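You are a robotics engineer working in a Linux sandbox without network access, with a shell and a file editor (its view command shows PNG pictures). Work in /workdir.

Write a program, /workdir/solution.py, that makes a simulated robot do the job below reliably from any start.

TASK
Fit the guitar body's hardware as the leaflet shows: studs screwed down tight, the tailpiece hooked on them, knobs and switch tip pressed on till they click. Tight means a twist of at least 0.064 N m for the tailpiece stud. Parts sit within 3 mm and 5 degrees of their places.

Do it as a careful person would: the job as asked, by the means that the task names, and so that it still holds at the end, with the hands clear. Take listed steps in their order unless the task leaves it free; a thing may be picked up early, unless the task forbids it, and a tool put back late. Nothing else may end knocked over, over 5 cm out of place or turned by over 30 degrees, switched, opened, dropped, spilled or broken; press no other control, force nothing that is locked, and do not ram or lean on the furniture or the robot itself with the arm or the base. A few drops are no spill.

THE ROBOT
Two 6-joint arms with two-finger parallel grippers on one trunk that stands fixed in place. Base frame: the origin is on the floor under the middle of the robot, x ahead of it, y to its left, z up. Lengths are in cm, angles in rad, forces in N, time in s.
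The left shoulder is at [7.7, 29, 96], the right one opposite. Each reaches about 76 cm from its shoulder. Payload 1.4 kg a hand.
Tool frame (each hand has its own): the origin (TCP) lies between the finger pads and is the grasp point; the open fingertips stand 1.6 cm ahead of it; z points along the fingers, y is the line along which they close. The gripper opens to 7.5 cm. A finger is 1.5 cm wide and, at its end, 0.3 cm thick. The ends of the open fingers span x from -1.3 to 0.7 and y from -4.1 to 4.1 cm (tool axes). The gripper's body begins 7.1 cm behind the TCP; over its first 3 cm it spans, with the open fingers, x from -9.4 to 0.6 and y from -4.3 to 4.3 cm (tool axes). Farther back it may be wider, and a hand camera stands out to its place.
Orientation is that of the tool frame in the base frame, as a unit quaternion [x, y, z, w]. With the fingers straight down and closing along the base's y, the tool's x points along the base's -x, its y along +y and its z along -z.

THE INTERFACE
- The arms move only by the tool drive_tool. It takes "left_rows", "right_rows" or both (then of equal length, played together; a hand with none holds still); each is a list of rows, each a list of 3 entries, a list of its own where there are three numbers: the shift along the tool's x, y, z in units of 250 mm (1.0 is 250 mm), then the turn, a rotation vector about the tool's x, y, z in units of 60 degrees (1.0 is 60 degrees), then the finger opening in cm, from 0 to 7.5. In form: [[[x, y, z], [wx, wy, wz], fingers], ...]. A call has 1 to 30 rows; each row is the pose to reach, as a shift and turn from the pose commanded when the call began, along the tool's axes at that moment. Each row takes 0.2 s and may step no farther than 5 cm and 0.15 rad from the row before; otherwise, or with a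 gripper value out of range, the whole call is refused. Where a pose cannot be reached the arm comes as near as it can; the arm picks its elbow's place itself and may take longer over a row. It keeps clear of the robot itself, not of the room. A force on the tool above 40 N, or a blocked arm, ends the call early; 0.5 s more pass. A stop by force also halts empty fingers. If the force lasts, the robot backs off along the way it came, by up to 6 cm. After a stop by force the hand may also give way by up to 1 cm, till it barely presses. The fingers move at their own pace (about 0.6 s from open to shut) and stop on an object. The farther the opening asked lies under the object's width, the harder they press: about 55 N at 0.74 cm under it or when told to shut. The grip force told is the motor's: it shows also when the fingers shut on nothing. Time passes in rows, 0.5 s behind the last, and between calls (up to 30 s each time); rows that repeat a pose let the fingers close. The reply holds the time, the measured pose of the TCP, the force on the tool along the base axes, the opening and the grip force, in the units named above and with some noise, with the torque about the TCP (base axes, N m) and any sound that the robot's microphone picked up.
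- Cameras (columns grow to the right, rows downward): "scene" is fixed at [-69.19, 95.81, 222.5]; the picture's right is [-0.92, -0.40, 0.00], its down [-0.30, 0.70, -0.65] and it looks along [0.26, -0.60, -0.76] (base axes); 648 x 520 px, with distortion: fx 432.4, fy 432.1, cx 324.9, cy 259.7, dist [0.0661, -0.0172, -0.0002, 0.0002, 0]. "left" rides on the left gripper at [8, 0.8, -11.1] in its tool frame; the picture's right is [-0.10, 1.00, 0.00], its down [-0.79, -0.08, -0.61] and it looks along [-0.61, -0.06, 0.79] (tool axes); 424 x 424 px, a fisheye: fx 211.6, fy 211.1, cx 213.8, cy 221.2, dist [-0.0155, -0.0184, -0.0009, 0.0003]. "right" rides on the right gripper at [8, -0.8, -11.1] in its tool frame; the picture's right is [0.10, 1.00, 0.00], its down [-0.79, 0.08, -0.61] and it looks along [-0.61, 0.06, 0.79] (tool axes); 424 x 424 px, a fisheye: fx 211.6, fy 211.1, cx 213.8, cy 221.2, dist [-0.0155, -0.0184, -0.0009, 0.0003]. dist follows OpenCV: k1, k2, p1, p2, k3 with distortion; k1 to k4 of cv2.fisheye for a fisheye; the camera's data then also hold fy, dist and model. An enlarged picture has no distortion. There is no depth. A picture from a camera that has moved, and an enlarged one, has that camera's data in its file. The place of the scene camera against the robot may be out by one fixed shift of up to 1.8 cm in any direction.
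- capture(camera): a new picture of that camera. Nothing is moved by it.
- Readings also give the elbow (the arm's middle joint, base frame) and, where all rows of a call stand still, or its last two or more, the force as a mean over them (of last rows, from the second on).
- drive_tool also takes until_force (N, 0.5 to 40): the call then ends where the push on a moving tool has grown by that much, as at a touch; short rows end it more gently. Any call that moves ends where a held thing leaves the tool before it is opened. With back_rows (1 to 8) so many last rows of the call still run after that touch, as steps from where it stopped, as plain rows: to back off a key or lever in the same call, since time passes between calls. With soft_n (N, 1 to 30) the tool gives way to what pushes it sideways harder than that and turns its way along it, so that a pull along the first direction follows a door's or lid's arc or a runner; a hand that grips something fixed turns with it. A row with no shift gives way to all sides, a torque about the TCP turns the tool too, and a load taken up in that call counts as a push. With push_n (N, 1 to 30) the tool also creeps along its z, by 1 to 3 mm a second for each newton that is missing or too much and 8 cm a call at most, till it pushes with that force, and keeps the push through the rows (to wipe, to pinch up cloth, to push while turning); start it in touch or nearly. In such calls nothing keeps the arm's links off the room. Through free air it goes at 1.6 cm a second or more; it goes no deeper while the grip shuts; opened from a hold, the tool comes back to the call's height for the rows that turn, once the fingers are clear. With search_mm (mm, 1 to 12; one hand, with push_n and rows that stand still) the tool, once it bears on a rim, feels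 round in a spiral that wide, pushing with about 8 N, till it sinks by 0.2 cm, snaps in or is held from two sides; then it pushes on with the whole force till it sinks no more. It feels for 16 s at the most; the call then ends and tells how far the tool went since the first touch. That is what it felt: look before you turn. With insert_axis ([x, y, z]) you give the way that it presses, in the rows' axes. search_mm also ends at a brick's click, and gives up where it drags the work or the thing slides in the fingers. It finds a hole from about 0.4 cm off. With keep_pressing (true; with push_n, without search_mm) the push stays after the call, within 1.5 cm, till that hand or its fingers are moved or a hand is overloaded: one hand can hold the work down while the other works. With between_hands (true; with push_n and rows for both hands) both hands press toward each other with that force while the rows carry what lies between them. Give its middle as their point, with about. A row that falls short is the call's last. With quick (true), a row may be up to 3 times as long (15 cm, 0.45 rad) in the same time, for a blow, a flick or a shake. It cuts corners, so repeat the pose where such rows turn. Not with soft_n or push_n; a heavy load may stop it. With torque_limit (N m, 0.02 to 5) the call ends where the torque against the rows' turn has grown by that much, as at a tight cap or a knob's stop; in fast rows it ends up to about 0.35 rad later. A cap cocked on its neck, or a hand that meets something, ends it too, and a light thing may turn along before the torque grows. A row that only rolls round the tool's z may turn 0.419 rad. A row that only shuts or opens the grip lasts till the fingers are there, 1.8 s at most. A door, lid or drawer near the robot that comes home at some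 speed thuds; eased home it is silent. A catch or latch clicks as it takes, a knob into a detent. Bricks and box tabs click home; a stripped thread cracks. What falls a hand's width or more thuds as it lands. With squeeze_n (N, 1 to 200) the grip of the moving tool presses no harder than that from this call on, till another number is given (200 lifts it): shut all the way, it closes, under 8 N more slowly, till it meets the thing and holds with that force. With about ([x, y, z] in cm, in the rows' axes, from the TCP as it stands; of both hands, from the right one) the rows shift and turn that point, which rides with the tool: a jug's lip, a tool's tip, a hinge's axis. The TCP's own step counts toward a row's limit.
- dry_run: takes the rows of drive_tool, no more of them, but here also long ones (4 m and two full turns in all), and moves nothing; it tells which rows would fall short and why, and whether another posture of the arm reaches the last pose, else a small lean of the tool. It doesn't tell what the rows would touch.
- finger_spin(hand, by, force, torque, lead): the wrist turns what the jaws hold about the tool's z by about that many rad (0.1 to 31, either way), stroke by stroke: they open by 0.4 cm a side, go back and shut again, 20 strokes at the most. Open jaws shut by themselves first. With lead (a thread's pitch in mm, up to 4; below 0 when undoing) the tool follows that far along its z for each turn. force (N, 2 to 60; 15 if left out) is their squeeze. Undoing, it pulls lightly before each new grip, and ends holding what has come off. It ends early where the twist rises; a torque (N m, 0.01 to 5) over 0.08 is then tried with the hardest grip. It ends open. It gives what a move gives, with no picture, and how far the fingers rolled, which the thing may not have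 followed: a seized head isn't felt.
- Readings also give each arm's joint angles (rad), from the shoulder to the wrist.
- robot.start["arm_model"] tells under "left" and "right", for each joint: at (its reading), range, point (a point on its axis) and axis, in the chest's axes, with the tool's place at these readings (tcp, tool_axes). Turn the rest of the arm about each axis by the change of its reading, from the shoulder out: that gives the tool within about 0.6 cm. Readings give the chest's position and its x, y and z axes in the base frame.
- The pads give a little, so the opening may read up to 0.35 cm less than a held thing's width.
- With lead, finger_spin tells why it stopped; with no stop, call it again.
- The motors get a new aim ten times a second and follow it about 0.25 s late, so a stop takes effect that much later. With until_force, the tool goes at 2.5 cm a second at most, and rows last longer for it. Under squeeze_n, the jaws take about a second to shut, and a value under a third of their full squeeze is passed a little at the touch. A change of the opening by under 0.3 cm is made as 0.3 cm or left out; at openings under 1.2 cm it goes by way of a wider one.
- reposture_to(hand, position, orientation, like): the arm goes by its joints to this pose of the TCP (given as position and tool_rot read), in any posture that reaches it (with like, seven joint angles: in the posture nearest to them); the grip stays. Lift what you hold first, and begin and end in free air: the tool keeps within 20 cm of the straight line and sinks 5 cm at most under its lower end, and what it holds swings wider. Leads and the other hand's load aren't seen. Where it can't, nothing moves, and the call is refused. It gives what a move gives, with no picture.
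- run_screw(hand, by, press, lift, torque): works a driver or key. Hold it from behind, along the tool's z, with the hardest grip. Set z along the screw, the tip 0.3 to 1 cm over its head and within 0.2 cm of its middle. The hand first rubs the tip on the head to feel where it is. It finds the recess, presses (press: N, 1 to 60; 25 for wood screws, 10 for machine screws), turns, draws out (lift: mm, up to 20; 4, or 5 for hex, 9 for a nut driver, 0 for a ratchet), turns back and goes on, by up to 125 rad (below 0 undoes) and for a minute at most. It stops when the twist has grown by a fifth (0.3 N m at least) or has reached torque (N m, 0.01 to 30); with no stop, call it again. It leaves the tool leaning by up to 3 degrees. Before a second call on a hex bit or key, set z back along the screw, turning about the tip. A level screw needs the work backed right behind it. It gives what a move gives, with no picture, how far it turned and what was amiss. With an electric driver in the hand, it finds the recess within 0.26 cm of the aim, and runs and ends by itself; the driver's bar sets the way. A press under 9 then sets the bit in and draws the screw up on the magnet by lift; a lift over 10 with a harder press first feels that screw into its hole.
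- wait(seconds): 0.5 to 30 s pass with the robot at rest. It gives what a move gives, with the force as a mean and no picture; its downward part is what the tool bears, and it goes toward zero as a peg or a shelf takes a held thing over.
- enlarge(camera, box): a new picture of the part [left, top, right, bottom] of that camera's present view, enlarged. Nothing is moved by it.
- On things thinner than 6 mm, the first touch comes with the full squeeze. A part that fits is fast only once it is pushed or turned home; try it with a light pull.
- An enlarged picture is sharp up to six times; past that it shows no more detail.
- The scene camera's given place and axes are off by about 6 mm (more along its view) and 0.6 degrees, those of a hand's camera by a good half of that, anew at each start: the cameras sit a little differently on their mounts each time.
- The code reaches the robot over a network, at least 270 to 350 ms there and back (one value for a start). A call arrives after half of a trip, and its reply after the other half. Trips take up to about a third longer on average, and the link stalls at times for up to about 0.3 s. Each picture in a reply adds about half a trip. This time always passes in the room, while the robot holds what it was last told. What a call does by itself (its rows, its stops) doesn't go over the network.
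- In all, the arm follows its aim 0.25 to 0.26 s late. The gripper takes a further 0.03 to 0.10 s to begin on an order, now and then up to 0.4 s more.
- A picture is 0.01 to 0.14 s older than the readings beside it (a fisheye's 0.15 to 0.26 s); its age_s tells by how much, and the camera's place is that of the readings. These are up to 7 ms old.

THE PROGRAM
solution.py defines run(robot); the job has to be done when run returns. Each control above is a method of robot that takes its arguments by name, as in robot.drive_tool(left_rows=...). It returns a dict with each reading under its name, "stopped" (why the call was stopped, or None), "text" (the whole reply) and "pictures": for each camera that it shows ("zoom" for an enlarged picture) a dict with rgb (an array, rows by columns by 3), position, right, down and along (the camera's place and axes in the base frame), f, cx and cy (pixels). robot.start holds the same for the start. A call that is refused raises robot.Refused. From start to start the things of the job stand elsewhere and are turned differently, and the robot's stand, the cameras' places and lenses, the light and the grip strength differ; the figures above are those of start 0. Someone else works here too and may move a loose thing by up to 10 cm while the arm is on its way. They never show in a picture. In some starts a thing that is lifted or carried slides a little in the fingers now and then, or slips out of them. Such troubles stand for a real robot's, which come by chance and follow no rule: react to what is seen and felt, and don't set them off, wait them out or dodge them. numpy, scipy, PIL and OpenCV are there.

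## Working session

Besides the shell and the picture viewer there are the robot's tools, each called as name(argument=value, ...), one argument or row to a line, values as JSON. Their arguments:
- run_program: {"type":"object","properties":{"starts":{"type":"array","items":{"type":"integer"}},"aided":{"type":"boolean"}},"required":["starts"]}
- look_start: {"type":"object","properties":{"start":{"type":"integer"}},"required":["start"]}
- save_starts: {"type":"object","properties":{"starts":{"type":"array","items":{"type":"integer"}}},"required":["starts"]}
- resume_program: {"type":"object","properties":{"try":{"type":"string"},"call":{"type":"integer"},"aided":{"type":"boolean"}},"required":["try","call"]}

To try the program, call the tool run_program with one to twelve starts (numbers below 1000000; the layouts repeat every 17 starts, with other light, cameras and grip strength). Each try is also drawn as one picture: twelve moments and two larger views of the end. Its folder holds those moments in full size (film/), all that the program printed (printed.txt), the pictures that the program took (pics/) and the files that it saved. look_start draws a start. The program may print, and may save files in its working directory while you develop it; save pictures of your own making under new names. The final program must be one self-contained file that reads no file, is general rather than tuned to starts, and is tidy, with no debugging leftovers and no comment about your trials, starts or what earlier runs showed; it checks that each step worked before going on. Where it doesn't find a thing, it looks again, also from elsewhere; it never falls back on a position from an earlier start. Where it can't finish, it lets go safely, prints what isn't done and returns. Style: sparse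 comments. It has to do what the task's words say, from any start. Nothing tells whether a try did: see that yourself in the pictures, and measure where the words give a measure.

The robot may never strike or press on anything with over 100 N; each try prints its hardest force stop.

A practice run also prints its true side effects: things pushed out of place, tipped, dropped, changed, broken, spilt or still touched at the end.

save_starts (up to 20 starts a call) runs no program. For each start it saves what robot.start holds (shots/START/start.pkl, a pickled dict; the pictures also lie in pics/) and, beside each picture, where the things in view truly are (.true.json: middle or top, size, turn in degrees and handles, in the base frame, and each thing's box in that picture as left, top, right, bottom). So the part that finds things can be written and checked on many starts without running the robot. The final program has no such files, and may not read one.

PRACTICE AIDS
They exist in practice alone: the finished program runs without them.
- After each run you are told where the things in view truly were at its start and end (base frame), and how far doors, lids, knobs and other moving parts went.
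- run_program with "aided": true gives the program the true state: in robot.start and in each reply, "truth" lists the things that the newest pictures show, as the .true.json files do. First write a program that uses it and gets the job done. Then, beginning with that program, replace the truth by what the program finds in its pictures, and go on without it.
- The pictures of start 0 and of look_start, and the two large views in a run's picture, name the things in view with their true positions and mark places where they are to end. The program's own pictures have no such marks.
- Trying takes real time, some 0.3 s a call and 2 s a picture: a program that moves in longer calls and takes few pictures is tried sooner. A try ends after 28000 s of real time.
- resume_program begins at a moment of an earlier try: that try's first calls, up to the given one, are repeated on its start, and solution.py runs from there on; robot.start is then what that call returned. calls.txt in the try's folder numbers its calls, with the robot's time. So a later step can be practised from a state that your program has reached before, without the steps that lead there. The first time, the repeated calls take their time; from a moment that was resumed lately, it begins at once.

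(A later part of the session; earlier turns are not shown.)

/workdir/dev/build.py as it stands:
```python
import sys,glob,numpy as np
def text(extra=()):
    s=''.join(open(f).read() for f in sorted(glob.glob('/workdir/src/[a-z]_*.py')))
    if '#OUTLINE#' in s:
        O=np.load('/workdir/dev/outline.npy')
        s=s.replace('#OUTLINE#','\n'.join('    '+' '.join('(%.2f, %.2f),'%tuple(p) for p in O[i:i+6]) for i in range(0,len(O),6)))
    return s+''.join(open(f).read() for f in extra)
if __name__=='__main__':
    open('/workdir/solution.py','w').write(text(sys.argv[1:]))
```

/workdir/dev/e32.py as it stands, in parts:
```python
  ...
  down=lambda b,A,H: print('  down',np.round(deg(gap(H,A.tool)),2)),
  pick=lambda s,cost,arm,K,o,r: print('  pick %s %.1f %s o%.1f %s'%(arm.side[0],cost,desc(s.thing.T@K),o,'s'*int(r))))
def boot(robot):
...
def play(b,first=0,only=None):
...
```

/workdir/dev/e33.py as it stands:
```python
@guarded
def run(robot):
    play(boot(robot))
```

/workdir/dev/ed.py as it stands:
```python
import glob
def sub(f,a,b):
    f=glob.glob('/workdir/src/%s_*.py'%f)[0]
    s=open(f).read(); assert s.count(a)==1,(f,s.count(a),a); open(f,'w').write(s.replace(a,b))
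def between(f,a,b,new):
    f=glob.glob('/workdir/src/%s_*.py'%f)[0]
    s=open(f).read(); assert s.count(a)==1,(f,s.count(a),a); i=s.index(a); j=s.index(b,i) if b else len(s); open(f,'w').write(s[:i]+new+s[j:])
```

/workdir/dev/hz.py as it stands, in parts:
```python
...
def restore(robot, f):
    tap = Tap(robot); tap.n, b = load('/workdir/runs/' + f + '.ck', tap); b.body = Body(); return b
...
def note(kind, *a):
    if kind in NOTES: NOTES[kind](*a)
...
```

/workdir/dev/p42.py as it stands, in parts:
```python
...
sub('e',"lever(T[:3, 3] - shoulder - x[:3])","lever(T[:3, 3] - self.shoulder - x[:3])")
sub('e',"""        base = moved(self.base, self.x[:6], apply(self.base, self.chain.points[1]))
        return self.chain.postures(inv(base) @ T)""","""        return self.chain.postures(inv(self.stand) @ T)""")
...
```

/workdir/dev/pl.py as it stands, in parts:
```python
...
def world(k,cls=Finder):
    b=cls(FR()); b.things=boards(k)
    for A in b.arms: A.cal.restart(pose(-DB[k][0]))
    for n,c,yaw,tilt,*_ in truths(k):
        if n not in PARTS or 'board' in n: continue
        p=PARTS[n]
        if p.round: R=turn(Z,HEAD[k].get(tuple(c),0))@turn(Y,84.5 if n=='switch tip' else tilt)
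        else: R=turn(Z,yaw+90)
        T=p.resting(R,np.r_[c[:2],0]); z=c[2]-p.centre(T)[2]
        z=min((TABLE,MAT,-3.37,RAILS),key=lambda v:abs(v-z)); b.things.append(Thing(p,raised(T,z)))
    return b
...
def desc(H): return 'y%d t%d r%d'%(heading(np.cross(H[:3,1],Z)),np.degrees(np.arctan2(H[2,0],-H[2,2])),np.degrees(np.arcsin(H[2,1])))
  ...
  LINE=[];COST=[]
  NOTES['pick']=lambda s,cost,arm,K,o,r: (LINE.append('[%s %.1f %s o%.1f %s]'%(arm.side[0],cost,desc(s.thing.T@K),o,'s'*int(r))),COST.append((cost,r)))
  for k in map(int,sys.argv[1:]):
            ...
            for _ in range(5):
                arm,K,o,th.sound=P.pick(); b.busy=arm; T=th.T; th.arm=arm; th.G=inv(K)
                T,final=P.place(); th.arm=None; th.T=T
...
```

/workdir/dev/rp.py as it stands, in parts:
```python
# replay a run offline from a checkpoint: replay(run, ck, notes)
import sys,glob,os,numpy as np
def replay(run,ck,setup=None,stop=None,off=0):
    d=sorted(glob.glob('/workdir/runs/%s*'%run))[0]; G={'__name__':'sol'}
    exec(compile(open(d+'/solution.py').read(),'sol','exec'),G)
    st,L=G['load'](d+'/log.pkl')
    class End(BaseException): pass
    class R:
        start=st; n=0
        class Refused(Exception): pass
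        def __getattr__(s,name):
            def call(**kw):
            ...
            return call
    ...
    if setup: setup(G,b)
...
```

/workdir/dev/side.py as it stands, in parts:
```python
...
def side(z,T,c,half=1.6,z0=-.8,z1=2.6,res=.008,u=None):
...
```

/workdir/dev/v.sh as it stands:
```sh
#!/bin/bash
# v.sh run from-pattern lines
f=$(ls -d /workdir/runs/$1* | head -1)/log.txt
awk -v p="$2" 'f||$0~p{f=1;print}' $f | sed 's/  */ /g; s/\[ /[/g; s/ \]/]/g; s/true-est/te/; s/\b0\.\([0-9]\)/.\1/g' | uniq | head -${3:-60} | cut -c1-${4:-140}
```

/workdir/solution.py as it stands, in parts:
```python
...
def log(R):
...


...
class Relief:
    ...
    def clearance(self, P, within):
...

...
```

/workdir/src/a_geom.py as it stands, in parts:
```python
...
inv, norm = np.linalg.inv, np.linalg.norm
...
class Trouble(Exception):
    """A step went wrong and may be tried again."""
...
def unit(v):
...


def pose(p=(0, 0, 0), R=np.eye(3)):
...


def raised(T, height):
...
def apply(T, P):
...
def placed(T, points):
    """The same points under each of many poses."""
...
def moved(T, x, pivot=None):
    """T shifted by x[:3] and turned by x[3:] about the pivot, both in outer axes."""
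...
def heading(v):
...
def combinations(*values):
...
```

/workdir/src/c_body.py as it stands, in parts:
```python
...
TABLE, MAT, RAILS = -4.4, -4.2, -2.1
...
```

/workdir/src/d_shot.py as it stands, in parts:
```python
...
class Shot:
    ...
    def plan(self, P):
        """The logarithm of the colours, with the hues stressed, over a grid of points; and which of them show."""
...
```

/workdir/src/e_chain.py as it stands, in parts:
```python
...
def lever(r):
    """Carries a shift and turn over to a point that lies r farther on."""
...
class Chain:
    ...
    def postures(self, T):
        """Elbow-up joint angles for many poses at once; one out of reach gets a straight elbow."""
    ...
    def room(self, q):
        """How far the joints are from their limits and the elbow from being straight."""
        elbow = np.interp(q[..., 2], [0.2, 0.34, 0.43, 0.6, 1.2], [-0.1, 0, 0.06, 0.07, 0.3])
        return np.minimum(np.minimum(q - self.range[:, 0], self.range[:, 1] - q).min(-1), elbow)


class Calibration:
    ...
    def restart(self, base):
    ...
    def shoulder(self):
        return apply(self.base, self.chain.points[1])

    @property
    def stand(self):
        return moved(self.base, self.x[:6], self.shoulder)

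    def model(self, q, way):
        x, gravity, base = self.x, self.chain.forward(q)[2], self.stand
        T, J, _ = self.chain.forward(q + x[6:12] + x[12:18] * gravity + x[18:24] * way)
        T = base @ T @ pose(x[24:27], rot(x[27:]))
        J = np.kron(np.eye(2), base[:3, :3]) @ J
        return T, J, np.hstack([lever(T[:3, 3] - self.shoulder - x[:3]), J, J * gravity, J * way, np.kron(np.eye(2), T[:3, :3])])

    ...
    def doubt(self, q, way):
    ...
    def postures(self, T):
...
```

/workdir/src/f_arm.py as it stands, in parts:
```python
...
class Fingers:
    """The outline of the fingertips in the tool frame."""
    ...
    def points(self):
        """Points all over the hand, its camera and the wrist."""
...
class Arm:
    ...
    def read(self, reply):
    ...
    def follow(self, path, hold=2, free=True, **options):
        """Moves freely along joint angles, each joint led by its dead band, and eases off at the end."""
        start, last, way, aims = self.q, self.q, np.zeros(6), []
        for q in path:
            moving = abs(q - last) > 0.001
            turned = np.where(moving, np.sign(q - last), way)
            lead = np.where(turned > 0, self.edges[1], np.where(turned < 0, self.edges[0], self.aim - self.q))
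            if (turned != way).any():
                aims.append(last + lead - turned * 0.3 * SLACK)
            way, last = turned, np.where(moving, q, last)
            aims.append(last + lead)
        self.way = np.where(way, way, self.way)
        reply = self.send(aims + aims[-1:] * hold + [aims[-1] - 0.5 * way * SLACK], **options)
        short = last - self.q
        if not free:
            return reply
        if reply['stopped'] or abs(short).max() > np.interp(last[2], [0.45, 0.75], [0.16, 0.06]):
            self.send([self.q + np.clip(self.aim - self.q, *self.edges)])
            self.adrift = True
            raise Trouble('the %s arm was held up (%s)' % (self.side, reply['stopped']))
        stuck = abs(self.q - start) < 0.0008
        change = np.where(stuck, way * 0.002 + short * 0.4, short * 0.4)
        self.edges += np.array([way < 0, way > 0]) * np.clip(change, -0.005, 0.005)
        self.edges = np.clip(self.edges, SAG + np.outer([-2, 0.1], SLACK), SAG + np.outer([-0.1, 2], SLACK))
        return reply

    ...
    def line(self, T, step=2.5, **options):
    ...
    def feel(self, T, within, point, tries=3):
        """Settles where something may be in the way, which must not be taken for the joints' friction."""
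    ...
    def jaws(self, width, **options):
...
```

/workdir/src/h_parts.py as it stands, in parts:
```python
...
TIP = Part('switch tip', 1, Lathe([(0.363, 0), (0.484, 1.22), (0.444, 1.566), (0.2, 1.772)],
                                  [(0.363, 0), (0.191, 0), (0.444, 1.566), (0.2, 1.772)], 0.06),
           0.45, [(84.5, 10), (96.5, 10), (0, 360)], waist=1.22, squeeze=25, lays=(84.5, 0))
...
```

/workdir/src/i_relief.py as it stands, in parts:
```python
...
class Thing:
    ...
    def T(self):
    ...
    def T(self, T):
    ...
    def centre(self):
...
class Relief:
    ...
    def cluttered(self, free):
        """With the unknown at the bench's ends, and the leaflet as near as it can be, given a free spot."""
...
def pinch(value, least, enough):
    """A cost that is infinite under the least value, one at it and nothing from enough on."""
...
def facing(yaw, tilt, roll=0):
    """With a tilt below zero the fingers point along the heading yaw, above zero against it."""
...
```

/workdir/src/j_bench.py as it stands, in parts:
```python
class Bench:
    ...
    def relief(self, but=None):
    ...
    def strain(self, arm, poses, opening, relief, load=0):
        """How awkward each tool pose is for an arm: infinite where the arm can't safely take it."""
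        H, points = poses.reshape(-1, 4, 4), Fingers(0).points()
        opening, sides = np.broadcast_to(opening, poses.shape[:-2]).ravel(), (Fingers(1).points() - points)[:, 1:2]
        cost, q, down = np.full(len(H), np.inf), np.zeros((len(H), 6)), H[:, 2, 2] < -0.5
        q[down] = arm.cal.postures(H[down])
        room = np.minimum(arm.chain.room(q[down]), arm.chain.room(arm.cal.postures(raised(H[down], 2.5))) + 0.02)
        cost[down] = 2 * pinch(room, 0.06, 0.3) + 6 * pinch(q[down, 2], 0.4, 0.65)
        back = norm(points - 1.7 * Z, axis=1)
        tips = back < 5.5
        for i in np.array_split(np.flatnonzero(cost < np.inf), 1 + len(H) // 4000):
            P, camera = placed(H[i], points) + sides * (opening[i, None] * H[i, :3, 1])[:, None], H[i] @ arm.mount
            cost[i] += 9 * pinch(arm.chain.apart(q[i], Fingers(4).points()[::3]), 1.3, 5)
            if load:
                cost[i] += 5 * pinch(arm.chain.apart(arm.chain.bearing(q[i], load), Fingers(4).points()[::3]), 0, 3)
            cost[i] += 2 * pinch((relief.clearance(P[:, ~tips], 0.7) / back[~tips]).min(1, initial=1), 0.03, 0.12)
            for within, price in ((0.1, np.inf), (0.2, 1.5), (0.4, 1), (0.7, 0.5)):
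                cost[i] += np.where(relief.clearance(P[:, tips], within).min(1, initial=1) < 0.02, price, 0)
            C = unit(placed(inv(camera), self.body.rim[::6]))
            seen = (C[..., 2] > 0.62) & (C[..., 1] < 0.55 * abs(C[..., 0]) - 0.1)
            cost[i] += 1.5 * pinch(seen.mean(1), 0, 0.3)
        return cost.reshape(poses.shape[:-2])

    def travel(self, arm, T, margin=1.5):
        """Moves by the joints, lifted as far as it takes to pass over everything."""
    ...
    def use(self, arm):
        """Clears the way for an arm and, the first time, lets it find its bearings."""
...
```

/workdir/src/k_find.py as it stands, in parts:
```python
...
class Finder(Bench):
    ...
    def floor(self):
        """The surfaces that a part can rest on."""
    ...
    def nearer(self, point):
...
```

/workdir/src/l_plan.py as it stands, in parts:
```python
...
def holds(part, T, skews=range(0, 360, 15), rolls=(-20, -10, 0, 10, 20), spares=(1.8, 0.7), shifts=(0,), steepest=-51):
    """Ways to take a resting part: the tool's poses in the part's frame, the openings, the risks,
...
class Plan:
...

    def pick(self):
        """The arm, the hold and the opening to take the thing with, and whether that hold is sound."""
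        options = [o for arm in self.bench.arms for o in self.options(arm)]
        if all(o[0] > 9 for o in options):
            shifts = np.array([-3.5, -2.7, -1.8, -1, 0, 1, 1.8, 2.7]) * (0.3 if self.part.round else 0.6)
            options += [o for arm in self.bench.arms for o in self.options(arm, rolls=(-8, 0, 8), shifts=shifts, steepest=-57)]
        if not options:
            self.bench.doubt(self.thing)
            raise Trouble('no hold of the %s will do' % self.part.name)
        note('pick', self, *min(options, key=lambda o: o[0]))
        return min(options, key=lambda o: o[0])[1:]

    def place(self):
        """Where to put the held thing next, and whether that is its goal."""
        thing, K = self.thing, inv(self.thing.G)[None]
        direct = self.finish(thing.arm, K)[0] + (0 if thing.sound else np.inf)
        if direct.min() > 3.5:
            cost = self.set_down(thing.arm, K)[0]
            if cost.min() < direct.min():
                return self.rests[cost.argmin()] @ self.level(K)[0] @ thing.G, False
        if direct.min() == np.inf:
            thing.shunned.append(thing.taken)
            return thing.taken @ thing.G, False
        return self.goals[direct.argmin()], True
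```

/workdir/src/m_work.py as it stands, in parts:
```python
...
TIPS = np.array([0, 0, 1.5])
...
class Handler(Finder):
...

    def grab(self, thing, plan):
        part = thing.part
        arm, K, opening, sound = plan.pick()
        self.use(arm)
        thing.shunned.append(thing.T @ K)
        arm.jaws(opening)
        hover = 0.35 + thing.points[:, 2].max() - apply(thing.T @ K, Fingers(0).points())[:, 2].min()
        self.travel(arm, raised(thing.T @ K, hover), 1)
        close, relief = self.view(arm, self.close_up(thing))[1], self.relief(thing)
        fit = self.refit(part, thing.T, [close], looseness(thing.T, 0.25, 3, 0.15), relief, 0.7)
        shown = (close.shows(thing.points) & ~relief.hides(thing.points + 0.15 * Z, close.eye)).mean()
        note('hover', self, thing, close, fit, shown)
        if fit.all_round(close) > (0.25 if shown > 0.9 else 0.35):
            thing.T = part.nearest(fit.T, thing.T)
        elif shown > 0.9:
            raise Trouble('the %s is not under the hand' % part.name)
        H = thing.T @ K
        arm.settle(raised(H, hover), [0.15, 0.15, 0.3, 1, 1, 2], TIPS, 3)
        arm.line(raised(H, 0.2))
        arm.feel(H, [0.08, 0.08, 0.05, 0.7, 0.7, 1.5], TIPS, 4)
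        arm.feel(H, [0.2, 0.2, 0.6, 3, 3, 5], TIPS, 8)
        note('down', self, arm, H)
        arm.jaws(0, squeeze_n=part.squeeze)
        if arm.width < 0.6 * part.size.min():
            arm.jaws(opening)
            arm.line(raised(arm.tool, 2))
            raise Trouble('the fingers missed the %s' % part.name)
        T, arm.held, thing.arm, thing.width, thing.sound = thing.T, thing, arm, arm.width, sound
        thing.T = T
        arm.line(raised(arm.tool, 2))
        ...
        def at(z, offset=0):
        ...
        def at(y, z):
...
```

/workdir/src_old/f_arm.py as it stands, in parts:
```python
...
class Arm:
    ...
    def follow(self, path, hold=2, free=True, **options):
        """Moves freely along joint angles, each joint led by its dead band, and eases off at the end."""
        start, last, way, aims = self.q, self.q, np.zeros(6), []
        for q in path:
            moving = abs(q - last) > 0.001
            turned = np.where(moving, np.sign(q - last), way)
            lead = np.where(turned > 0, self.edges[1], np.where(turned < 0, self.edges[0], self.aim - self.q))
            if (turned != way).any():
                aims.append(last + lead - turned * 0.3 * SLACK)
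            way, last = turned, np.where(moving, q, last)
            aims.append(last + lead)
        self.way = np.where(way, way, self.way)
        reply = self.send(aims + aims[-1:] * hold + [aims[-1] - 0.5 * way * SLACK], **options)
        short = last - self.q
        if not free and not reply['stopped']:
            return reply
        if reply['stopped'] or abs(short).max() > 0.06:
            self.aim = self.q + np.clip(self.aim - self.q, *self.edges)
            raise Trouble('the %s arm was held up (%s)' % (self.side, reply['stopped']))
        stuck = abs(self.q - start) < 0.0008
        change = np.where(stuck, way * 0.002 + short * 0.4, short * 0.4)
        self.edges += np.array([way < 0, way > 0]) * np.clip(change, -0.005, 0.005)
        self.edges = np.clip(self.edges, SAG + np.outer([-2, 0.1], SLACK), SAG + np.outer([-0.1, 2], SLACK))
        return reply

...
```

```bash
cd /workdir/dev; cat ../src/a_geom.py | sed -n 1,107p; cat > /tmp/p.py <<'E'
from ed import *
sub('f',"abs(short).max() > np.interp(last[2], [0.45, 0.75], [0.16, 0.06]):","abs(short).max() > 0.06:")
sub('m',"""        arm.feel(H, [0.2, 0.2, 0.6, 3, 3, 5], TIPS, 8)
""","")
sub('e',"[0.2, 0.34, 0.43, 0.6, 1.2], [-0.1, 0, 0.06, 0.07, 0.3]","[0.2, 0.5, 0.72, 1.2], [-0.1, 0, 0.06, 0.3]")
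sub('j'," + 6 * pinch(q[down, 2], 0.4, 0.65)","")
E
PYTHONPATH=. python3 /tmp/p.py; cd ..; python3 dev/build.py dev/hz.py dev/e32.py dev/e33.py; cd dev; cat > t69.py <<'E'
import sys; sys.argv=['x']
from pl import *
b=world(12)
for A in b.arms: A.cal.restart(pose(-DB[12][0]-[0.8,0,0]))
th=[t for t in b.things if t.part is TIP][0]; print(th.centre); arm=b.right; print(arm.chain.range)
out=unit((th.centre-arm.cal.shoulder)*[1,1,0]); y,t,r=combinations(range(-180,180,10),range(-54,46,6),range(-54,55,6))
R=facing(y,t,r); P=Fingers(0).points(); P=P[P[:,2]>1.6]
low=np.einsum('nij,nj->ni',R,P[(R[:,2]@P.T).argmin(1)]); rel=b.relief(th)
for d in (0,1,2,3,4,5):
    H=pose(th.centre*[1,1,0]+d*out+(TABLE+.25)*Z-low,R); c=b.strain(arm,H,0,rel); q=arm.cal.postures(H)
    lean=np.degrees(np.arctan2(R[:,:,2]@out,-R[:,2,2]))
    print(d,(c<np.inf).sum(),[(int(y[i]),int(t[i]),int(r[i]),round(c[i],1),round(q[i,2],2),int(lean[i])) for i in np.argsort(c)[:3]], lean[c<np.inf].min(initial=99))
E
python3 t69.py
```

```text
"""Fits the hardware of a guitar body with two soft arms and their hand cameras.

Everything is planned in the body's frame (cm): z is up and zero on the body's top face,
y runs from the neck to the tail.
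"""
import copy
import re
from contextlib import suppress

import cv2
import numpy as np
from scipy.interpolate import CubicSpline
from scipy.spatial.transform import Rotation

inv, norm = np.linalg.inv, np.linalg.norm
X, Y, Z = np.eye(3)
DOWN = np.diag([-1.0, 1.0, -1.0])


class Trouble(Exception):
    """A step went wrong and may be tried again."""


class Hopeless(Exception):
    """A step can't be done."""


# ---------------------------------------------------------------- geometry

def rot(v):
    return cv2.Rodrigues(np.asarray(v, float))[0]


def turn(axis, degrees):
    a, K = np.radians(degrees)[..., None, None], np.cross(np.eye(3), axis)
    return np.eye(3) + np.sin(a) * K + (1 - np.cos(a)) * K @ K


def log(R):
    return Rotation.from_matrix(R).as_rotvec()


def unit(v):
    v = np.asarray(v, float)
    return v / np.maximum(norm(v, axis=-1, keepdims=True), 1e-12)


def pose(p=(0, 0, 0), R=np.eye(3)):
    T = np.zeros(np.broadcast_shapes(np.shape(p)[:-1], R.shape[:-2]) + (4, 4))
    T[..., :3, :3], T[..., :3, 3], T[..., 3, 3] = R, p, 1
    return T


def raised(T, height):
    return pose(np.multiply.outer(height, Z)) @ T


def apply(T, P):
    return np.asarray(P, float) @ T[:3, :3].T + T[:3, 3]


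def placed(T, points):
    """The same points under each of many poses."""
    return points @ np.swapaxes(T[..., :3, :3], -1, -2) + T[..., None, :3, 3]


def moved(T, x, pivot=None):
    """T shifted by x[:3] and turned by x[3:] about the pivot, both in outer axes."""
    c = T[:3, 3] if pivot is None else pivot
    R = rot(x[3:])
    return pose(c + R @ (T[:3, 3] - c) + x[:3], R @ T[:3, :3])


def gap(A, B):
    """The shift and turn that take pose A to pose B."""
    return np.r_[B[:3, 3] - A[:3, 3], log(B[:3, :3] @ A[:3, :3].T)]


def swing(a, b):
    """The smallest rotation that takes direction a to direction b."""
    c = np.cross(a, b)
    if norm(c) < 1e-9:
        return np.eye(3) if np.dot(a, b) > 0 else rot(np.pi * unit(np.cross(a, [1, 2, 3])))
    return rot(unit(c) * np.arctan2(norm(c), np.dot(a, b)))


def angle(a, b):
    return np.degrees(np.arccos(np.clip((unit(a) * unit(b)).sum(-1), -1, 1)))


def heading(v):
    return np.degrees(np.arctan2(v[1], v[0]))


def level(degrees):
    return turn(Z, degrees) @ X


def grid(low, high, step, z):
    x, y = np.meshgrid(np.arange(low[0], high[0], step), np.arange(low[1], high[1], step), indexing='ij')
    return np.stack([x, y, np.full_like(x, z, float)], -1)


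def combinations(*values):
    return [v.ravel() for v in np.meshgrid(*values, indexing='ij')]


[ 24.6   -35.55   -3.959]
[[-2.583  3.019]
 [-1.536  2.059]
 [ 0.035  3.054]
 [-1.536  1.536]
 [ 0.035  3.107]
 [-2.059  2.059]]
0 0 [(-180, -54, -54, np.float64(inf), np.float64(0.24), -67), (-180, -54, -48, np.float64(inf), np.float64(0.24), -64), (-180, -54, -42, np.float64(inf), np.float64(0.24), -61)] 99.0
1 0 [(-180, -54, -54, np.float64(inf), np.float64(0.24), -67), (-180, -54, -48, np.float64(inf), np.float64(0.24), -64), (-180, -54, -42, np.float64(inf), np.float64(0.24), -61)] 99.0
2 0 [(-180, -54, -54, np.float64(inf), np.float64(0.24), -67), (-180, -54, -48, np.float64(inf), np.float64(0.24), -64), (-180, -54, -42, np.float64(inf), np.float64(0.24), -61)] 99.0
3 0 [(-180, -54, -54, np.float64(inf), np.float64(0.24), -67), (-180, -54, -48, np.float64(inf), np.float64(0.24), -64), (-180, -54, -42, np.float64(inf), np.float64(0.24), -61)] 99.0
4 0 [(-180, -54, -54, np.float64(inf), np.float64(0.24), -67), (-180, -54, -48, np.float64(inf), np.float64(0.24), -64), (-180, -54, -42, np.float64(inf), np.float64(0.24), -61)] 99.0
5 0 [(-180, -54, -54, np.float64(inf), np.float64(0.24), -67), (-180, -54, -48, np.float64(inf), np.float64(0.24), -64), (-180, -54, -42, np.float64(inf), np.float64(0.24), -61)] 99.0
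```

```bash
cd /workdir/dev; grep -n -A8 "^def facing\|^def pinch" ../src/*.py | cut -d- -f3- | head -30; cat >> t69.py <<'E'
for d in (-2,0,2):
    H=pose(th.centre*[1,1,0]+d*out+(TABLE+.25)*Z-low,R); q=arm.cal.postures(H); room=arm.chain.room(q)
    ok=(room>.06); print(d,ok.sum(), (ok&(H[:,2,2]<-.5)).sum())
    Pn=Fingers(0).points(); cl=(placed(H,Pn)[...,2]-TABLE).min(1)
    sc=np.where((cl>.15)&(abs(q[:,5])<2)&(abs(q[:,3])<1.47),q[:,2],0)
    for i in np.argsort(-sc)[:4]: print('  ',y[i],t[i],r[i],np.round(q[i],2),round(cl[i],2),np.round(R[i][:,2],2),np.round(R[i][:,0],2))
E
python3 t69.py | tail -15
```

```text
../src/i_relief.py:98:def pinch(value, least, enough):
    """A cost that is infinite under the least value, one at it and nothing from enough on."""
    return np.where(value < least, np.inf, np.clip((enough - value) / (enough - least), 0, 1) ** 2)


../src/i_relief.py:103:def facing(yaw, tilt, roll=0):
    """With a tilt below zero the fingers point along the heading yaw, above zero against it."""
    return turn(Z, yaw) @ turn(X, roll) @ turn(Y, tilt) @ DOWN


def spread(T, deviations):
    """A covariance in outer axes from deviations (cm, degrees) along the axes of a pose."""
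    R = np.kron(np.eye(2), T[:3, :3])
    return R @ np.diag(np.r_[deviations[:3], np.radians(deviations[3:])] ** 2) @ R.T
-2 938 737
   -60 -42 54 [-0.04  1.19  1.41 -0.56  1.82  1.24] 0.25 [ 0.86 -0.28 -0.44] [ 0.1   0.91 -0.39]
   60 -42 -54 [-0.06  1.19  1.4  -0.54  1.24 -1.29] 0.25 [ 0.86  0.28 -0.44] [ 0.1  -0.91 -0.39]
   50 -42 -54 [-0.    1.2   1.4  -0.57  1.44 -1.18] 0.25 [ 0.89  0.13 -0.44] [-0.06 -0.92 -0.39]
   -50 -42 54 [-0.09  1.2   1.39 -0.57  1.62  1.14] 0.25 [ 0.89 -0.13 -0.44] [-0.06  0.92 -0.39]
0 629 458
   -60 -42 54 [-0.04  1.26  1.26 -0.48  1.82  1.24] 0.25 [ 0.86 -0.28 -0.44] [ 0.1   0.91 -0.39]
   60 -42 -54 [-0.06  1.26  1.25 -0.46  1.24 -1.29] 0.25 [ 0.86  0.28 -0.44] [ 0.1  -0.91 -0.39]
   50 -42 -54 [-0.01  1.26  1.25 -0.49  1.44 -1.18] 0.25 [ 0.89  0.13 -0.44] [-0.06 -0.92 -0.39]
   -50 -42 54 [-0.09  1.27  1.24 -0.48  1.62  1.14] 0.25 [ 0.89 -0.13 -0.44] [-0.06  0.92 -0.39]
2 334 205
   -60 -42 54 [-0.04  1.33  1.09 -0.38  1.82  1.24] 0.25 [ 0.86 -0.28 -0.44] [ 0.1   0.91 -0.39]
   60 -42 -54 [-0.06  1.33  1.08 -0.36  1.24 -1.29] 0.25 [ 0.86  0.28 -0.44] [ 0.1  -0.91 -0.39]
   50 -42 -54 [-0.01  1.34  1.08 -0.39  1.44 -1.18] 0.25 [ 0.89  0.13 -0.44] [-0.06 -0.92 -0.39]
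   -50 -42 54 [-0.09  1.34  1.06 -0.39  1.62  1.14] 0.25 [ 0.89 -0.13 -0.44] [-0.06  0.92 -0.39]
```

```bash
cd /workdir/dev; sed -n 1,97p ../src/i_relief.py; cat > t70.py <<'E'
import sys; sys.argv=['x']
from pl import *
b=world(12)
for A in b.arms: A.cal.restart(pose(-DB[12][0]-[0.8,0,0]))
th=[t for t in b.things if t.part is TIP][0]; arm=b.right; rel=b.relief(th).cluttered(th.centre)
for roll in (0,10,20,26,32):
    K,o,risk,s=holds(TIP,th.T,rolls=(-roll,roll),steepest=-57,spares=(.7,)); H=th.T@K; q=arm.cal.postures(H)
    cl=(placed(H,Fingers(1.7).points())[...,2]-TABLE); far=cl[:,Fingers(0).points()[:,2]<-4].min(1)
    sc=np.where((far>.3)&(abs(q[:,5])<2),q[:,2],0); i=sc.argmax(); print(roll,desc(H[i]),np.round(q[i],2),round(cl[i].min(),2),round(far[i],2),round(risk[i],1),b.strain(arm,H[i],o[i],rel))
E
python3 t70.py
```

```text
# ---------------------------------------------------------------- room to move

class Thing:
    """A part somewhere on the bench, or in a hand that holds it at the pose G."""

    def __init__(self, part, T, score=0):
        self.part, self.score, self.arm, self.fitted = part, score, None, False
        self.G, self.taken, self.width, self.sound, self.T = None, None, 0, False, T
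        self.clicked, self.failures, self.eyes, self.shunned, self.twists = False, 0, [], [], []

    @property
    def T(self):
        return self.arm.tool @ self.G if self.arm else self.place

    @T.setter
    def T(self, T):
        self.place = T
        if self.arm:
            self.G = inv(self.arm.tool) @ T

    @property
    def centre(self):
        return self.part.centre(self.T)

    @property
    def points(self):
        return apply(self.T, self.part.shape.points)

    def near(self, point, margin):
        return norm(np.maximum(abs(apply(inv(self.T), point) - self.part.middle) - self.part.size / 2, 0)) < margin


class Relief:
    """A height map of the bench. The leaflet rises behind it, and other work may lie at its ends."""

    LOW, STEP = np.array([-40, -64]), 0.1

    def __init__(self, height, free=np.zeros(3)):
        self.height, self.free, self.maps = height, free, {}

    @classmethod
    def bare(cls, body):
        P = grid(cls.LOW, -cls.LOW, cls.STEP, 0)
        height = np.where(body.covers(P), 0, np.where((abs(P[..., :2]) < [16, 20]).all(-1), MAT, TABLE))
        return cls(height.astype(np.float32))

    def plus(self, solids):
        other = Relief(self.height.copy(), self.free)
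        for points in solids:
            for z in np.unique(np.ceil(points[:, 2] * 10 - 0.2) / 10):
                hull = cv2.convexHull(self.cell(points[points[:, 2] > z - 0.081])[:, ::-1].astype(np.int32))
                x, y, w, h = cv2.boundingRect(hull)
                part = other.height[y:y + h, x:x + w]
                mask = cv2.fillConvexPoly(np.zeros((h, w), np.uint8), hull - [x, y], 1) > 0
                part[mask] = np.maximum(part[mask], z)
        return other

    def cluttered(self, free):
        """With the unknown at the bench's ends, and the leaflet as near as it can be, given a free spot."""
        clutter = np.ones(self.height.shape, np.uint8)
        clutter[:, self.cell(np.array([0, -40]))[1]:self.cell(np.array([0, 42]))[1]] = 0
        cv2.circle(clutter, self.cell(free)[::-1].tolist(), round(6 / self.STEP), 0, -1)
        return Relief(np.where(clutter, np.maximum(self.height, TABLE + 3), self.height), free)

    def cell(self, P):
        return np.clip(np.round((P[..., :2] - self.LOW) / self.STEP).astype(int), 0, np.array(self.height.shape) - 1)

    def at(self, P, within=0):
        """The greatest height within some cm of each point."""
        if within not in self.maps:
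            n = 2 * round(within / self.STEP) + 1
            self.maps[within] = cv2.dilate(self.height, cv2.getStructuringElement(cv2.MORPH_ELLIPSE, (n, n)))
        i = self.cell(P)
        return self.maps[within][i[..., 0], i[..., 1]]

    def clearance(self, P, within):
        x, y = self.free[:2]
        foot = np.where(P[..., 1] * np.sign(y) > abs(y) - 5, max(18, x + 3.5), 18)
        leaflet = np.minimum(TABLE + 1.8 * (P[..., 0] + within - foot), 23)
        return P[..., 2] - np.maximum(self.at(P, within), leaflet)

    def hides(self, P, eye):
        points = P[..., None, :] + unit(eye - P)[..., None, :] * np.geomspace(0.1, 7, 14)[:, None]
        return (self.at(points) > points[..., 2] + 0.08).any(-1)


class Among:
    """A shape at about the pose T, without the edges that its surroundings hide."""

    def __init__(self, shape, T, relief):
        self.shape, self.T, self.relief = shape, T, relief

    def edges(self, eye):
        samples = self.shape.edges(eye)
        return samples[~self.relief.hides(apply(self.T, samples[:, 0]), apply(self.T, eye))]


0 y-5 t-54 r0 [-0.03  1.34  0.82  0.04  1.63  0.04] 0.12 0.65 4.3 inf
10 y9 t-50 r-10 [-0.03  1.37  0.73  0.14  1.53 -0.26] -0.08 1.05 6.6 inf
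20 y24 t-51 r-20 [-0.04  1.31  0.9   0.    1.42 -0.55] -0.27 0.57 9.1 inf
26 y24 t-48 r-26 [-0.01  1.31  0.9   0.01  1.53 -0.61] -0.38 1.03 11.3 inf
32 y39 t-48 r-32 [-0.04  1.28  1.02 -0.1   1.34 -0.86] -0.49 0.69 12.6 inf
```

```bash
cd /workdir/dev; cat > /tmp/p.py <<'E'
from ed import *
between('l',"    def pick(self):","    def place(self):",'''    def pick(self):
        """The least cost, with its arm, hold and opening, and whether that hold is sound."""
        options = [o for arm in self.bench.arms for o in self.options(arm)]
        if all(o[0] > 9 for o in options):
            shifts = np.array([-3.5, -2.7, -1.8, -1, 0, 1, 1.8, 2.7]) * (0.3 if self.part.round else 0.6)
            options += [o for arm in self.bench.arms for o in self.options(arm, rolls=(-8, 0, 8), shifts=shifts, steepest=-54)]
        note('pick', self, *min(options, key=lambda o: o[0], default=(np.inf,) * 5))
        return min(options, key=lambda o: o[0], default=(np.inf,) * 5)

''')
sub('m',"""    def grab(self, thing, plan):
        part = thing.part
        arm, K, opening, sound = plan.pick()
""","""    def rake(self, thing):
        \"\"\"Draws a far part nearer with the flat of the shut fingers, which reach farther that way than in a hold.\"\"\"
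        arm, relief = self.nearer(thing.centre), self.relief(thing).cluttered(thing.centre)
        out, (side, lean) = (thing.centre - arm.cal.shoulder) * [1, 1, 0], combinations((-1, 1), range(41, 60, 3))
        R, back = facing(heading(out) + 90 * side, 0, side * lean), pose(-3.5 * unit(out))
        end = np.r_[thing.centre[:2], thing.points[:, 2].max() - 0.15] + 0.9 * unit(out)
        H = pose(end - R @ (1.7 * Z), R)
        cost = self.strain(arm, H, 0, relief) + self.strain(arm, back @ H, 0, relief) + lean / 40
        blocked = relief.at(apply(back, thing.points), 0.5).max() > thing.part.floor(thing.T) + 0.3
        if norm(out) < 58 or blocked or cost.min() == np.inf:
            return False
        H = H[cost.argmin()]
        self.use(arm)
        arm.jaws(0, squeeze_n=20)
        self.travel(arm, raised(H, 2), 1)
        arm.line(raised(H, 0.4))
        arm.feel(H, [0.2, 0.2, 0.1, 3, 3, 5], TIPS)
        note('down', self, arm, H)
        arm.line(back @ H, 1)
        arm.line(raised(arm.tool, 3))
        thing.T, thing.shunned = pose(-1.7 * unit(out)) @ thing.T, []
        return True

    def grab(self, thing, plan):
        part, (cost, arm, K, opening, sound) = thing.part, plan.pick()
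        if cost > 15 and self.rake(thing):
            return
        if cost == np.inf:
            self.doubt(thing)
            raise Trouble('no hold of the %s will do' % part.name)
""")
E
PYTHONPATH=. python3 /tmp/p.py; cat ed.py; python3 - <<'E'
s=open('e32.py').read()
s=s.replace("pick=lambda s,cost,arm,K,o,r: print(","pick=lambda s,cost,arm,K,o,r: cost<np.inf and print(")
open('e32.py','w').write(s)
s=open('pl.py').read()
s=s.replace("NOTES['pick']=lambda s,cost,arm,K,o,r: (","NOTES['pick']=lambda s,cost,arm,K,o,r: cost<np.inf and (").replace("arm,K,o,th.sound=P.pick();","c,arm,K,o,th.sound=P.pick()\n                if c==np.inf: raise Trouble('no hold')\n               ").replace("A.cal.restart(pose(-DB[k][0]))","A.cal.restart(pose(-DB[k][0]+[float(os.environ.get('DX',0)),0,0]))")
open('pl.py','w').write(s)
E
cat > e34.py <<'E'
@guarded
def run(robot):
    play(restore(robot,'051_start63/s2'),9)
E
cd ..; python3 dev/build.py dev/hz.py dev/e32.py dev/e34.py; cd dev; python3 - <<'E'
import sys; sys.argv=['x']
from pl import *
for s in (-1,1): print(np.round(facing(90*s,0,s*50),2))
E
```

```text
import glob
def sub(f,a,b):
    f=glob.glob('/workdir/src/%s_*.py'%f)[0]
    s=open(f).read(); assert s.count(a)==1,(f,s.count(a),a); open(f,'w').write(s.replace(a,b))
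def between(f,a,b,new):
    f=glob.glob('/workdir/src/%s_*.py'%f)[0]
    s=open(f).read(); assert s.count(a)==1,(f,s.count(a),a); i=s.index(a); j=s.index(b,i) if b else len(s); open(f,'w').write(s[:i]+new+s[j:])
[[-0.    0.64 -0.77]
 [ 1.    0.   -0.  ]
 [ 0.   -0.77 -0.64]]
[[-0.   -0.64 -0.77]
 [-1.    0.    0.  ]
 [ 0.    0.77 -0.64]]
```

```bash
cd /workdir/dev; cat > /tmp/p.py <<'E'
from ed import *
sub('m',"0, side * lean)","0, -side * lean)")
E
PYTHONPATH=. python3 /tmp/p.py; cd ..; python3 dev/build.py dev/hz.py dev/e32.py dev/e34.py
```

```text
(no output)
```

resume_program(
  try="051_start63",
  call=306,
  aided=true,
)

```text
start 63: the program ran to its end; ended at 630 s after 22 calls; force stops 0; side effects: none; picture: runs/059_start63/film.png
truly, at the start (base frame, cm): soapbar pickup middle [65.5, -25.5, 75.1], turned 90.0 degrees; soapbar pickup middle [54.8, -30.1, 75.1], turned -91.0 degrees; tailpiece middle [56.5, 29.1, 77.0], turned -90.0 degrees; bridge middle [56.5, 34.5, 76.9], turned -90.0 degrees; tailpiece stud middle [33.4, 30.3, 74.6], turned -94.0 degrees; control knob middle [52.1, -23.8, 74.8], turned 74.0 degrees; control knob middle [31.9, -25.4, 75.2], turned 104.0 degrees; control knob middle [38.5, -34.3, 74.8], turned -47.0 degrees; bass ukulele neck middle [39.0, -64.5, 75.4], turned -90.0 degrees; purple power lead middle [38.7, 57.5, 74.3]; purple power plug middle [48.5, 53.5, 74.6], turned -90.0 degrees; knob board middle [39.5, -24.6, 74.8], turned -86.0 degrees; parts board middle [50.0, 32.0, 75.1], turned -90.0 degrees; orange patch plug middle [48.6, 68.5, 74.7], turned -90.0 degrees
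truly, at the end (base frame, cm): soapbar pickup middle [49.5, -6.2, 78.3], turned 90.0 degrees; soapbar pickup middle [49.5, 2.6, 78.3], turned 90.0 degrees; tailpiece middle [56.5, 29.1, 77.0], turned -90.0 degrees; bridge middle [56.5, 34.5, 76.9], turned -90.0 degrees; tailpiece stud middle [33.4, 30.3, 74.6], turned -94.0 degrees; control knob middle [52.1, -23.8, 74.8], turned 74.0 degrees; control knob middle [31.9, -25.4, 75.2], turned 104.0 degrees; control knob middle [38.5, -34.3, 74.8], turned -47.0 degrees; switch tip middle [74.1, -32.5, 74.4], turned 43.0 degrees; bass ukulele neck middle [39.0, -64.5, 75.4], turned -90.0 degrees; purple power plug middle [48.5, 53.5, 74.6], turned -90.0 degrees; orange patch plug middle [48.6, 68.5, 74.7], turned -90.0 degrees; knob board middle [39.5, -24.6, 74.8], turned -86.0 degrees; parts board middle [50.0, 32.0, 75.1], turned -90.0 degrees
Trying again: no hold of the switch tip will do
Trying again: no hold of the switch tip will do
Trying again: no hold of the switch tip will do
Trying again: no hold of the switch tip will do
Trying again: no hold of the switch tip will do
Trying again: no hold of the switch tip will do
HOPELESS too many troubles
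undone ['stud', 'stud', 'tailpiece', 'bridge', 'knob', 'knob', 'knob', 'switch tip'] real 46
```

```bash
cd /workdir/dev; ./v.sh 059 "seat 9" 70 150
```

```text
== seat 9 switch tip real 0
 sight r .76 n=52 [.26 -.07 -.06 -.15 -.18 -.08]
 locate switch tip .56 [24.83 -35.52 -3.98] ax h-29 t86.1 te [-.23 -.03 -.02] y43 t85 #310
Trying again: no hold of the switch tip will do
 sight r .00 n=0 [0. 0. 0. 0. 0. 0.]
 locate switch tip .61 [24.81 -35.54 -3.98] ax h-30 t85.3 te [-.21 -.01 -.02] y43 t85 #313
Trying again: no hold of the switch tip will do
 sight r .00 n=0 [0. 0. 0. 0. 0. 0.]
 locate switch tip .66 [24.96 -35.53 -3.97] ax h-30 t85.5 te [-.36 -.02 -.03] y43 t85 #317
Trying again: no hold of the switch tip will do
 sight r .81 n=50 [.26 -.06 -.01 -.08 -.17 0.]
 locate switch tip .59 [24.95 -35.48 -4.01] ax h-29 t85.9 te [-.35 -.07 .01] y43 t85 #320
Trying again: no hold of the switch tip will do
 sight r .00 n=0 [0. 0. 0. 0. 0. 0.]
 locate switch tip .57 [24.77 -35.56 -3.99] ax h-30 t85.4 te [-.17 .01 -.01] y43 t85 #323
Trying again: no hold of the switch tip will do
 sight r .00 n=0 [0. 0. 0. 0. 0. 0.]
 locate switch tip .66 [24.91 -35.5 -3.96] ax h-30 t85.6 te [-.31 -.05 -.04] y43 t85 #327
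Trying again: no hold of the switch tip will do
HOPELESS too many troubles
undone ['stud', 'stud', 'tailpiece', 'bridge', 'knob', 'knob', 'knob', 'switch tip'] real 46
```

```bash
cd /workdir/dev; cat > t71.py <<'E'
from rp import *
import sys
d='/workdir/runs/059_start63'; G={'__name__':'sol'}
exec(compile(open(d+'/solution.py').read(),'sol','exec'),G)
st,L=G['load'](d+'/log.pkl')
class End(BaseException): pass
class R:
    start=st; n=0
    class Refused(Exception): pass
    def __getattr__(s,name):
        def call(**kw):
            if s.n>=4: raise End
            n,k,r=L[s.n]; s.n+=1; assert n==name; return r
        return call
r=R(); G['checkpoint']=lambda *a:None
b=G['restore'](r,'051_start63/s2')
try: G['play'](b,9)
except End: pass
globals().update({k:v for k,v in G.items() if k not in('G','b','sys')})
thing=b.seats[9].thing; arm=b.right; relief=b.relief(thing).cluttered(thing.centre)
print(arm.cal.shoulder, arm.cal.x[:18])
out, (side, lean) = (thing.centre - arm.cal.shoulder) * [1, 1, 0], combinations((-1, 1), range(44, 69, 4))
R, back = facing(heading(out) + 90 * side, 0, -side * lean), pose(-3.5 * unit(out))
end = np.r_[thing.centre[:2], thing.points[:, 2].max() - 0.15] + 0.9 * unit(out)
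H = pose(end - R @ (1.7 * Z), R); q=arm.cal.postures(H); P=Fingers(0).points(); bk=norm(P-1.7*Z,axis=1)
for i in range(len(H)):
    cl=relief.clearance(placed(H[i],P),.7)/np.maximum(bk,.1); k=np.where(bk<5.5,9,cl).argmin()
    print(side[i],lean[i],np.round(q[i],2),b.strain(arm,H[i],0,relief),b.strain(arm,back@H[i],0,relief),round(cl[k],3),P[k],np.round(placed(H[i],P)[k],1))
E
python3 t71.py
```

```text
== seat 9 switch tip real 0
      sight r 0.76 n=52 [ 0.26 -0.07 -0.06 -0.15 -0.18 -0.08]
  locate switch tip 0.56 [ 24.83 -35.52  -3.98] ax h-29 t86.1 true-est [-0.23 -0.03 -0.02] y43 t85 #310
Trying again: no hold of the switch tip will do
[-41.397 -25.062  17.61 ] [-2.903 -9.506 -0.101 -0.004 -0.016  0.043  0.043 -0.019 -0.003 -0.101 -0.025 -0.006  0.     0.002  0.003  0.004 -0.007 -0.   ]
-1 44 [-0.08  1.56  0.4   0.52  1.65  1.63] inf 2.422674332403194 0.04 [-4.736 -1.067 -2.8  ] [ 21.1 -39.7  -1.1]
-1 48 [-0.08  1.45  0.69  0.28  1.65  1.63] inf inf -0.002 [-4.736 -1.067 -2.8  ] [ 21.  -39.7  -1.4]
-1 52 [-0.08  1.4   0.84  0.1   1.66  1.63] inf inf -0.045 [-4.736 -1.067 -2.8  ] [ 20.8 -39.7  -1.7]
-1 56 [-0.08  1.38  0.94 -0.05  1.66  1.62] inf inf -0.09 [-4.736 -1.067 -2.8  ] [ 20.7 -39.7  -2. ]
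-1 60 [-0.07  1.38  1.01 -0.19  1.66  1.62] inf inf -0.147 [-6.275 -4.5   -7.1  ] [ 15.  -40.3  -3.1]
-1 64 [-0.07  1.39  1.06 -0.33  1.67  1.61] inf inf -0.206 [-6.275 -4.5   -7.1  ] [ 15.  -40.3  -3.8]
-1 68 [-0.07  1.41  1.1  -0.45  1.67  1.61] inf inf -0.265 [-6.275 -4.5   -7.1  ] [ 15.  -40.3  -4.5]
1 44 [ 0.07  1.64  0.23  0.62  1.75 -1.4 ] inf inf -1.058 [-4.736  0.    -2.8  ] [ 23.4 -30.5  -0.4]
1 48 [ 0.07  1.66  0.23  0.53  1.76 -1.41] inf inf -1.034 [-4.736  0.    -2.8  ] [ 23.2 -30.5  -0.6]
1 52 [ 0.08  1.5   0.62  0.23  1.77 -1.42] inf inf -1.015 [-4.736  0.    -2.8  ] [ 23.  -30.4  -0.9]
1 56 [ 0.08  1.46  0.76  0.06  1.79 -1.43] inf inf -1.018 [-4.736 -1.067 -2.8  ] [ 23.4 -30.5  -0.2]
1 60 [ 0.08  1.45  0.86 -0.1   1.8  -1.44] inf inf -1.0 [-4.736  0.    -2.8  ] [ 22.6 -30.4  -1.4]
1 64 [ 0.08  1.45  0.92 -0.23  1.81 -1.45] inf inf -1.008 [-4.736  1.067 -2.8  ] [ 22.  -30.3  -2.6]
1 68 [ 0.09  1.47  0.96 -0.36  1.82 -1.47] inf inf -1.04 [-4.736  1.067 -2.8  ] [ 21.9 -30.3  -2.9]
```

```bash
cd /workdir/dev; cat > /tmp/p.py <<'E'
from ed import *
sub('i',"def cluttered(self, free):","def cluttered(self, free, radius=6):")
sub('i',"round(6 / self.STEP)","round(radius / self.STEP)")
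sub('m',"self.relief(thing).cluttered(thing.centre)\n        out,","self.relief(thing).cluttered(thing.centre, 18)\n        out,")
sub('e',"""        return apply(self.base, self.chain.points[1])
""","""        return apply(self.stand, self.chain.points[1])
""")
sub('e',"moved(self.base, self.x[:6], self.shoulder)","moved(self.base, self.x[:6], apply(self.base, self.chain.points[1]))")
sub('e',"lever(T[:3, 3] - self.shoulder - x[:3])","lever(T[:3, 3] - apply(base, self.chain.points[1]))")
E
PYTHONPATH=. python3 /tmp/p.py; cd ..; python3 dev/build.py dev/hz.py dev/e32.py dev/e34.py; grep -n "shoulder" src/*.py | cut -c1-150
```

```text
src/e_chain.py:72:        shoulder = np.arctan2(r, h) - np.arctan2(25.22 * np.sin(bend), 26.4 + 25.22 * np.cos(bend))
src/e_chain.py:74:        return np.stack([hand * np.arctan2(out[..., 1], out[..., 0]), shoulder, elbow, pitch - shoulder - elbow,
src/e_chain.py:104:    def shoulder(self):
src/k_find.py:83:        return min(self.arms, key=lambda arm: norm((arm.cal.shoulder - point)[:2]) - 12 * (arm is self.busy))
src/m_work.py:24:        out, (side, lean) = (thing.centre - arm.cal.shoulder) * [1, 1, 0], combinations((-1, 1), range(41, 60, 3))
src/m_work.py:252:            out = heading(goal[:3, 3] - arm.cal.shoulder)
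```

resume_program(
  try="051_start63",
  call=306,
  aided=true,
)

```text
start 63: the program ran to its end; ended at 627 s after 21 calls; force stops 0; side effects: none; picture: runs/060_start63/film.png
truly, at the start (base frame, cm): soapbar pickup middle [65.5, -25.5, 75.1], turned 90.0 degrees; soapbar pickup middle [54.8, -30.1, 75.1], turned -91.0 degrees; tailpiece middle [56.5, 29.1, 77.0], turned -90.0 degrees; bridge middle [56.5, 34.5, 76.9], turned -90.0 degrees; tailpiece stud middle [33.4, 30.3, 74.6], turned -94.0 degrees; control knob middle [52.1, -23.8, 74.8], turned 74.0 degrees; control knob middle [31.9, -25.4, 75.2], turned 104.0 degrees; control knob middle [38.5, -34.3, 74.8], turned -47.0 degrees; bass ukulele neck middle [39.0, -64.5, 75.4], turned -90.0 degrees; purple power lead middle [38.7, 57.5, 74.3]; purple power plug middle [48.5, 53.5, 74.6], turned -90.0 degrees; knob board middle [39.5, -24.6, 74.8], turned -86.0 degrees; parts board middle [50.0, 32.0, 75.1], turned -90.0 degrees; orange patch plug middle [48.6, 68.5, 74.7], turned -90.0 degrees
truly, at the end (base frame, cm): soapbar pickup middle [49.5, -6.2, 78.3], turned 90.0 degrees; soapbar pickup middle [49.5, 2.6, 78.3], turned 90.0 degrees; tailpiece middle [56.5, 29.1, 77.0], turned -90.0 degrees; bridge middle [56.5, 34.5, 76.9], turned -90.0 degrees; tailpiece stud middle [33.4, 30.3, 74.6], turned -94.0 degrees; control knob middle [52.1, -23.8, 74.8], turned 74.0 degrees; control knob middle [31.9, -25.4, 75.2], turned 104.0 degrees; control knob middle [38.5, -34.3, 74.8], turned -47.0 degrees; switch tip middle [74.1, -32.5, 74.4], turned 43.0 degrees; bass ukulele neck middle [39.0, -64.5, 75.4], turned -90.0 degrees; purple power plug middle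 [48.5, 53.5, 74.6], turned -90.0 degrees; orange patch plug middle [48.6, 68.5, 74.7], turned -90.0 degrees; knob board middle [39.5, -24.6, 74.8], turned -86.0 degrees; parts board middle [50.0, 32.0, 75.1], turned -90.0 degrees
Trying again: no hold of the switch tip will do
Trying again: no hold of the switch tip will do
Trying again: no hold of the switch tip will do
Trying again: no hold of the switch tip will do
Trying again: no hold of the switch tip will do
Trying again: no hold of the switch tip will do
HOPELESS too many troubles
undone ['stud', 'stud', 'tailpiece', 'bridge', 'knob', 'knob', 'knob', 'switch tip'] real 44
```

```bash
cd /workdir/dev; ./v.sh 060 "seat 9" 70 150
```

```text
== seat 9 switch tip real 0
 locate switch tip .54 [24.8 -35.46 -3.98] ax h-29 t86.3 te [-.2 -.09 -.02] y43 t85 #310
Trying again: no hold of the switch tip will do
 sight r .00 n=0 [0. 0. 0. 0. 0. 0.]
 locate switch tip .59 [24.85 -35.54 -3.98] ax h-30 t85.2 te [-.25 -.01 -.02] y43 t85 #313
Trying again: no hold of the switch tip will do
 locate switch tip .63 [24.73 -35.32 -3.98] ax h-29 t85.5 te [-.13 -.23 -.02] y43 t85 #316
Trying again: no hold of the switch tip will do
 sight r .84 n=57 [.28 -.05 -0. -.17 -.18 -.16]
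 locate switch tip .59 [24.88 -35.47 -3.98] ax h-29 t85.8 te [-.28 -.08 -.02] y43 t85 #319
Trying again: no hold of the switch tip will do
 sight r .00 n=0 [0. 0. 0. 0. 0. 0.]
 locate switch tip .59 [24.86 -35.56 -3.99] ax h-30 t85.1 te [-.26 .01 -.01] y43 t85 #322
Trying again: no hold of the switch tip will do
 sight r .00 n=0 [0. 0. 0. 0. 0. 0.]
 locate switch tip .65 [24.94 -35.52 -3.97] ax h-30 t85.3 te [-.34 -.03 -.03] y43 t85 #326
Trying again: no hold of the switch tip will do
HOPELESS too many troubles
undone ['stud', 'stud', 'tailpiece', 'bridge', 'knob', 'knob', 'knob', 'switch tip'] real 44
```

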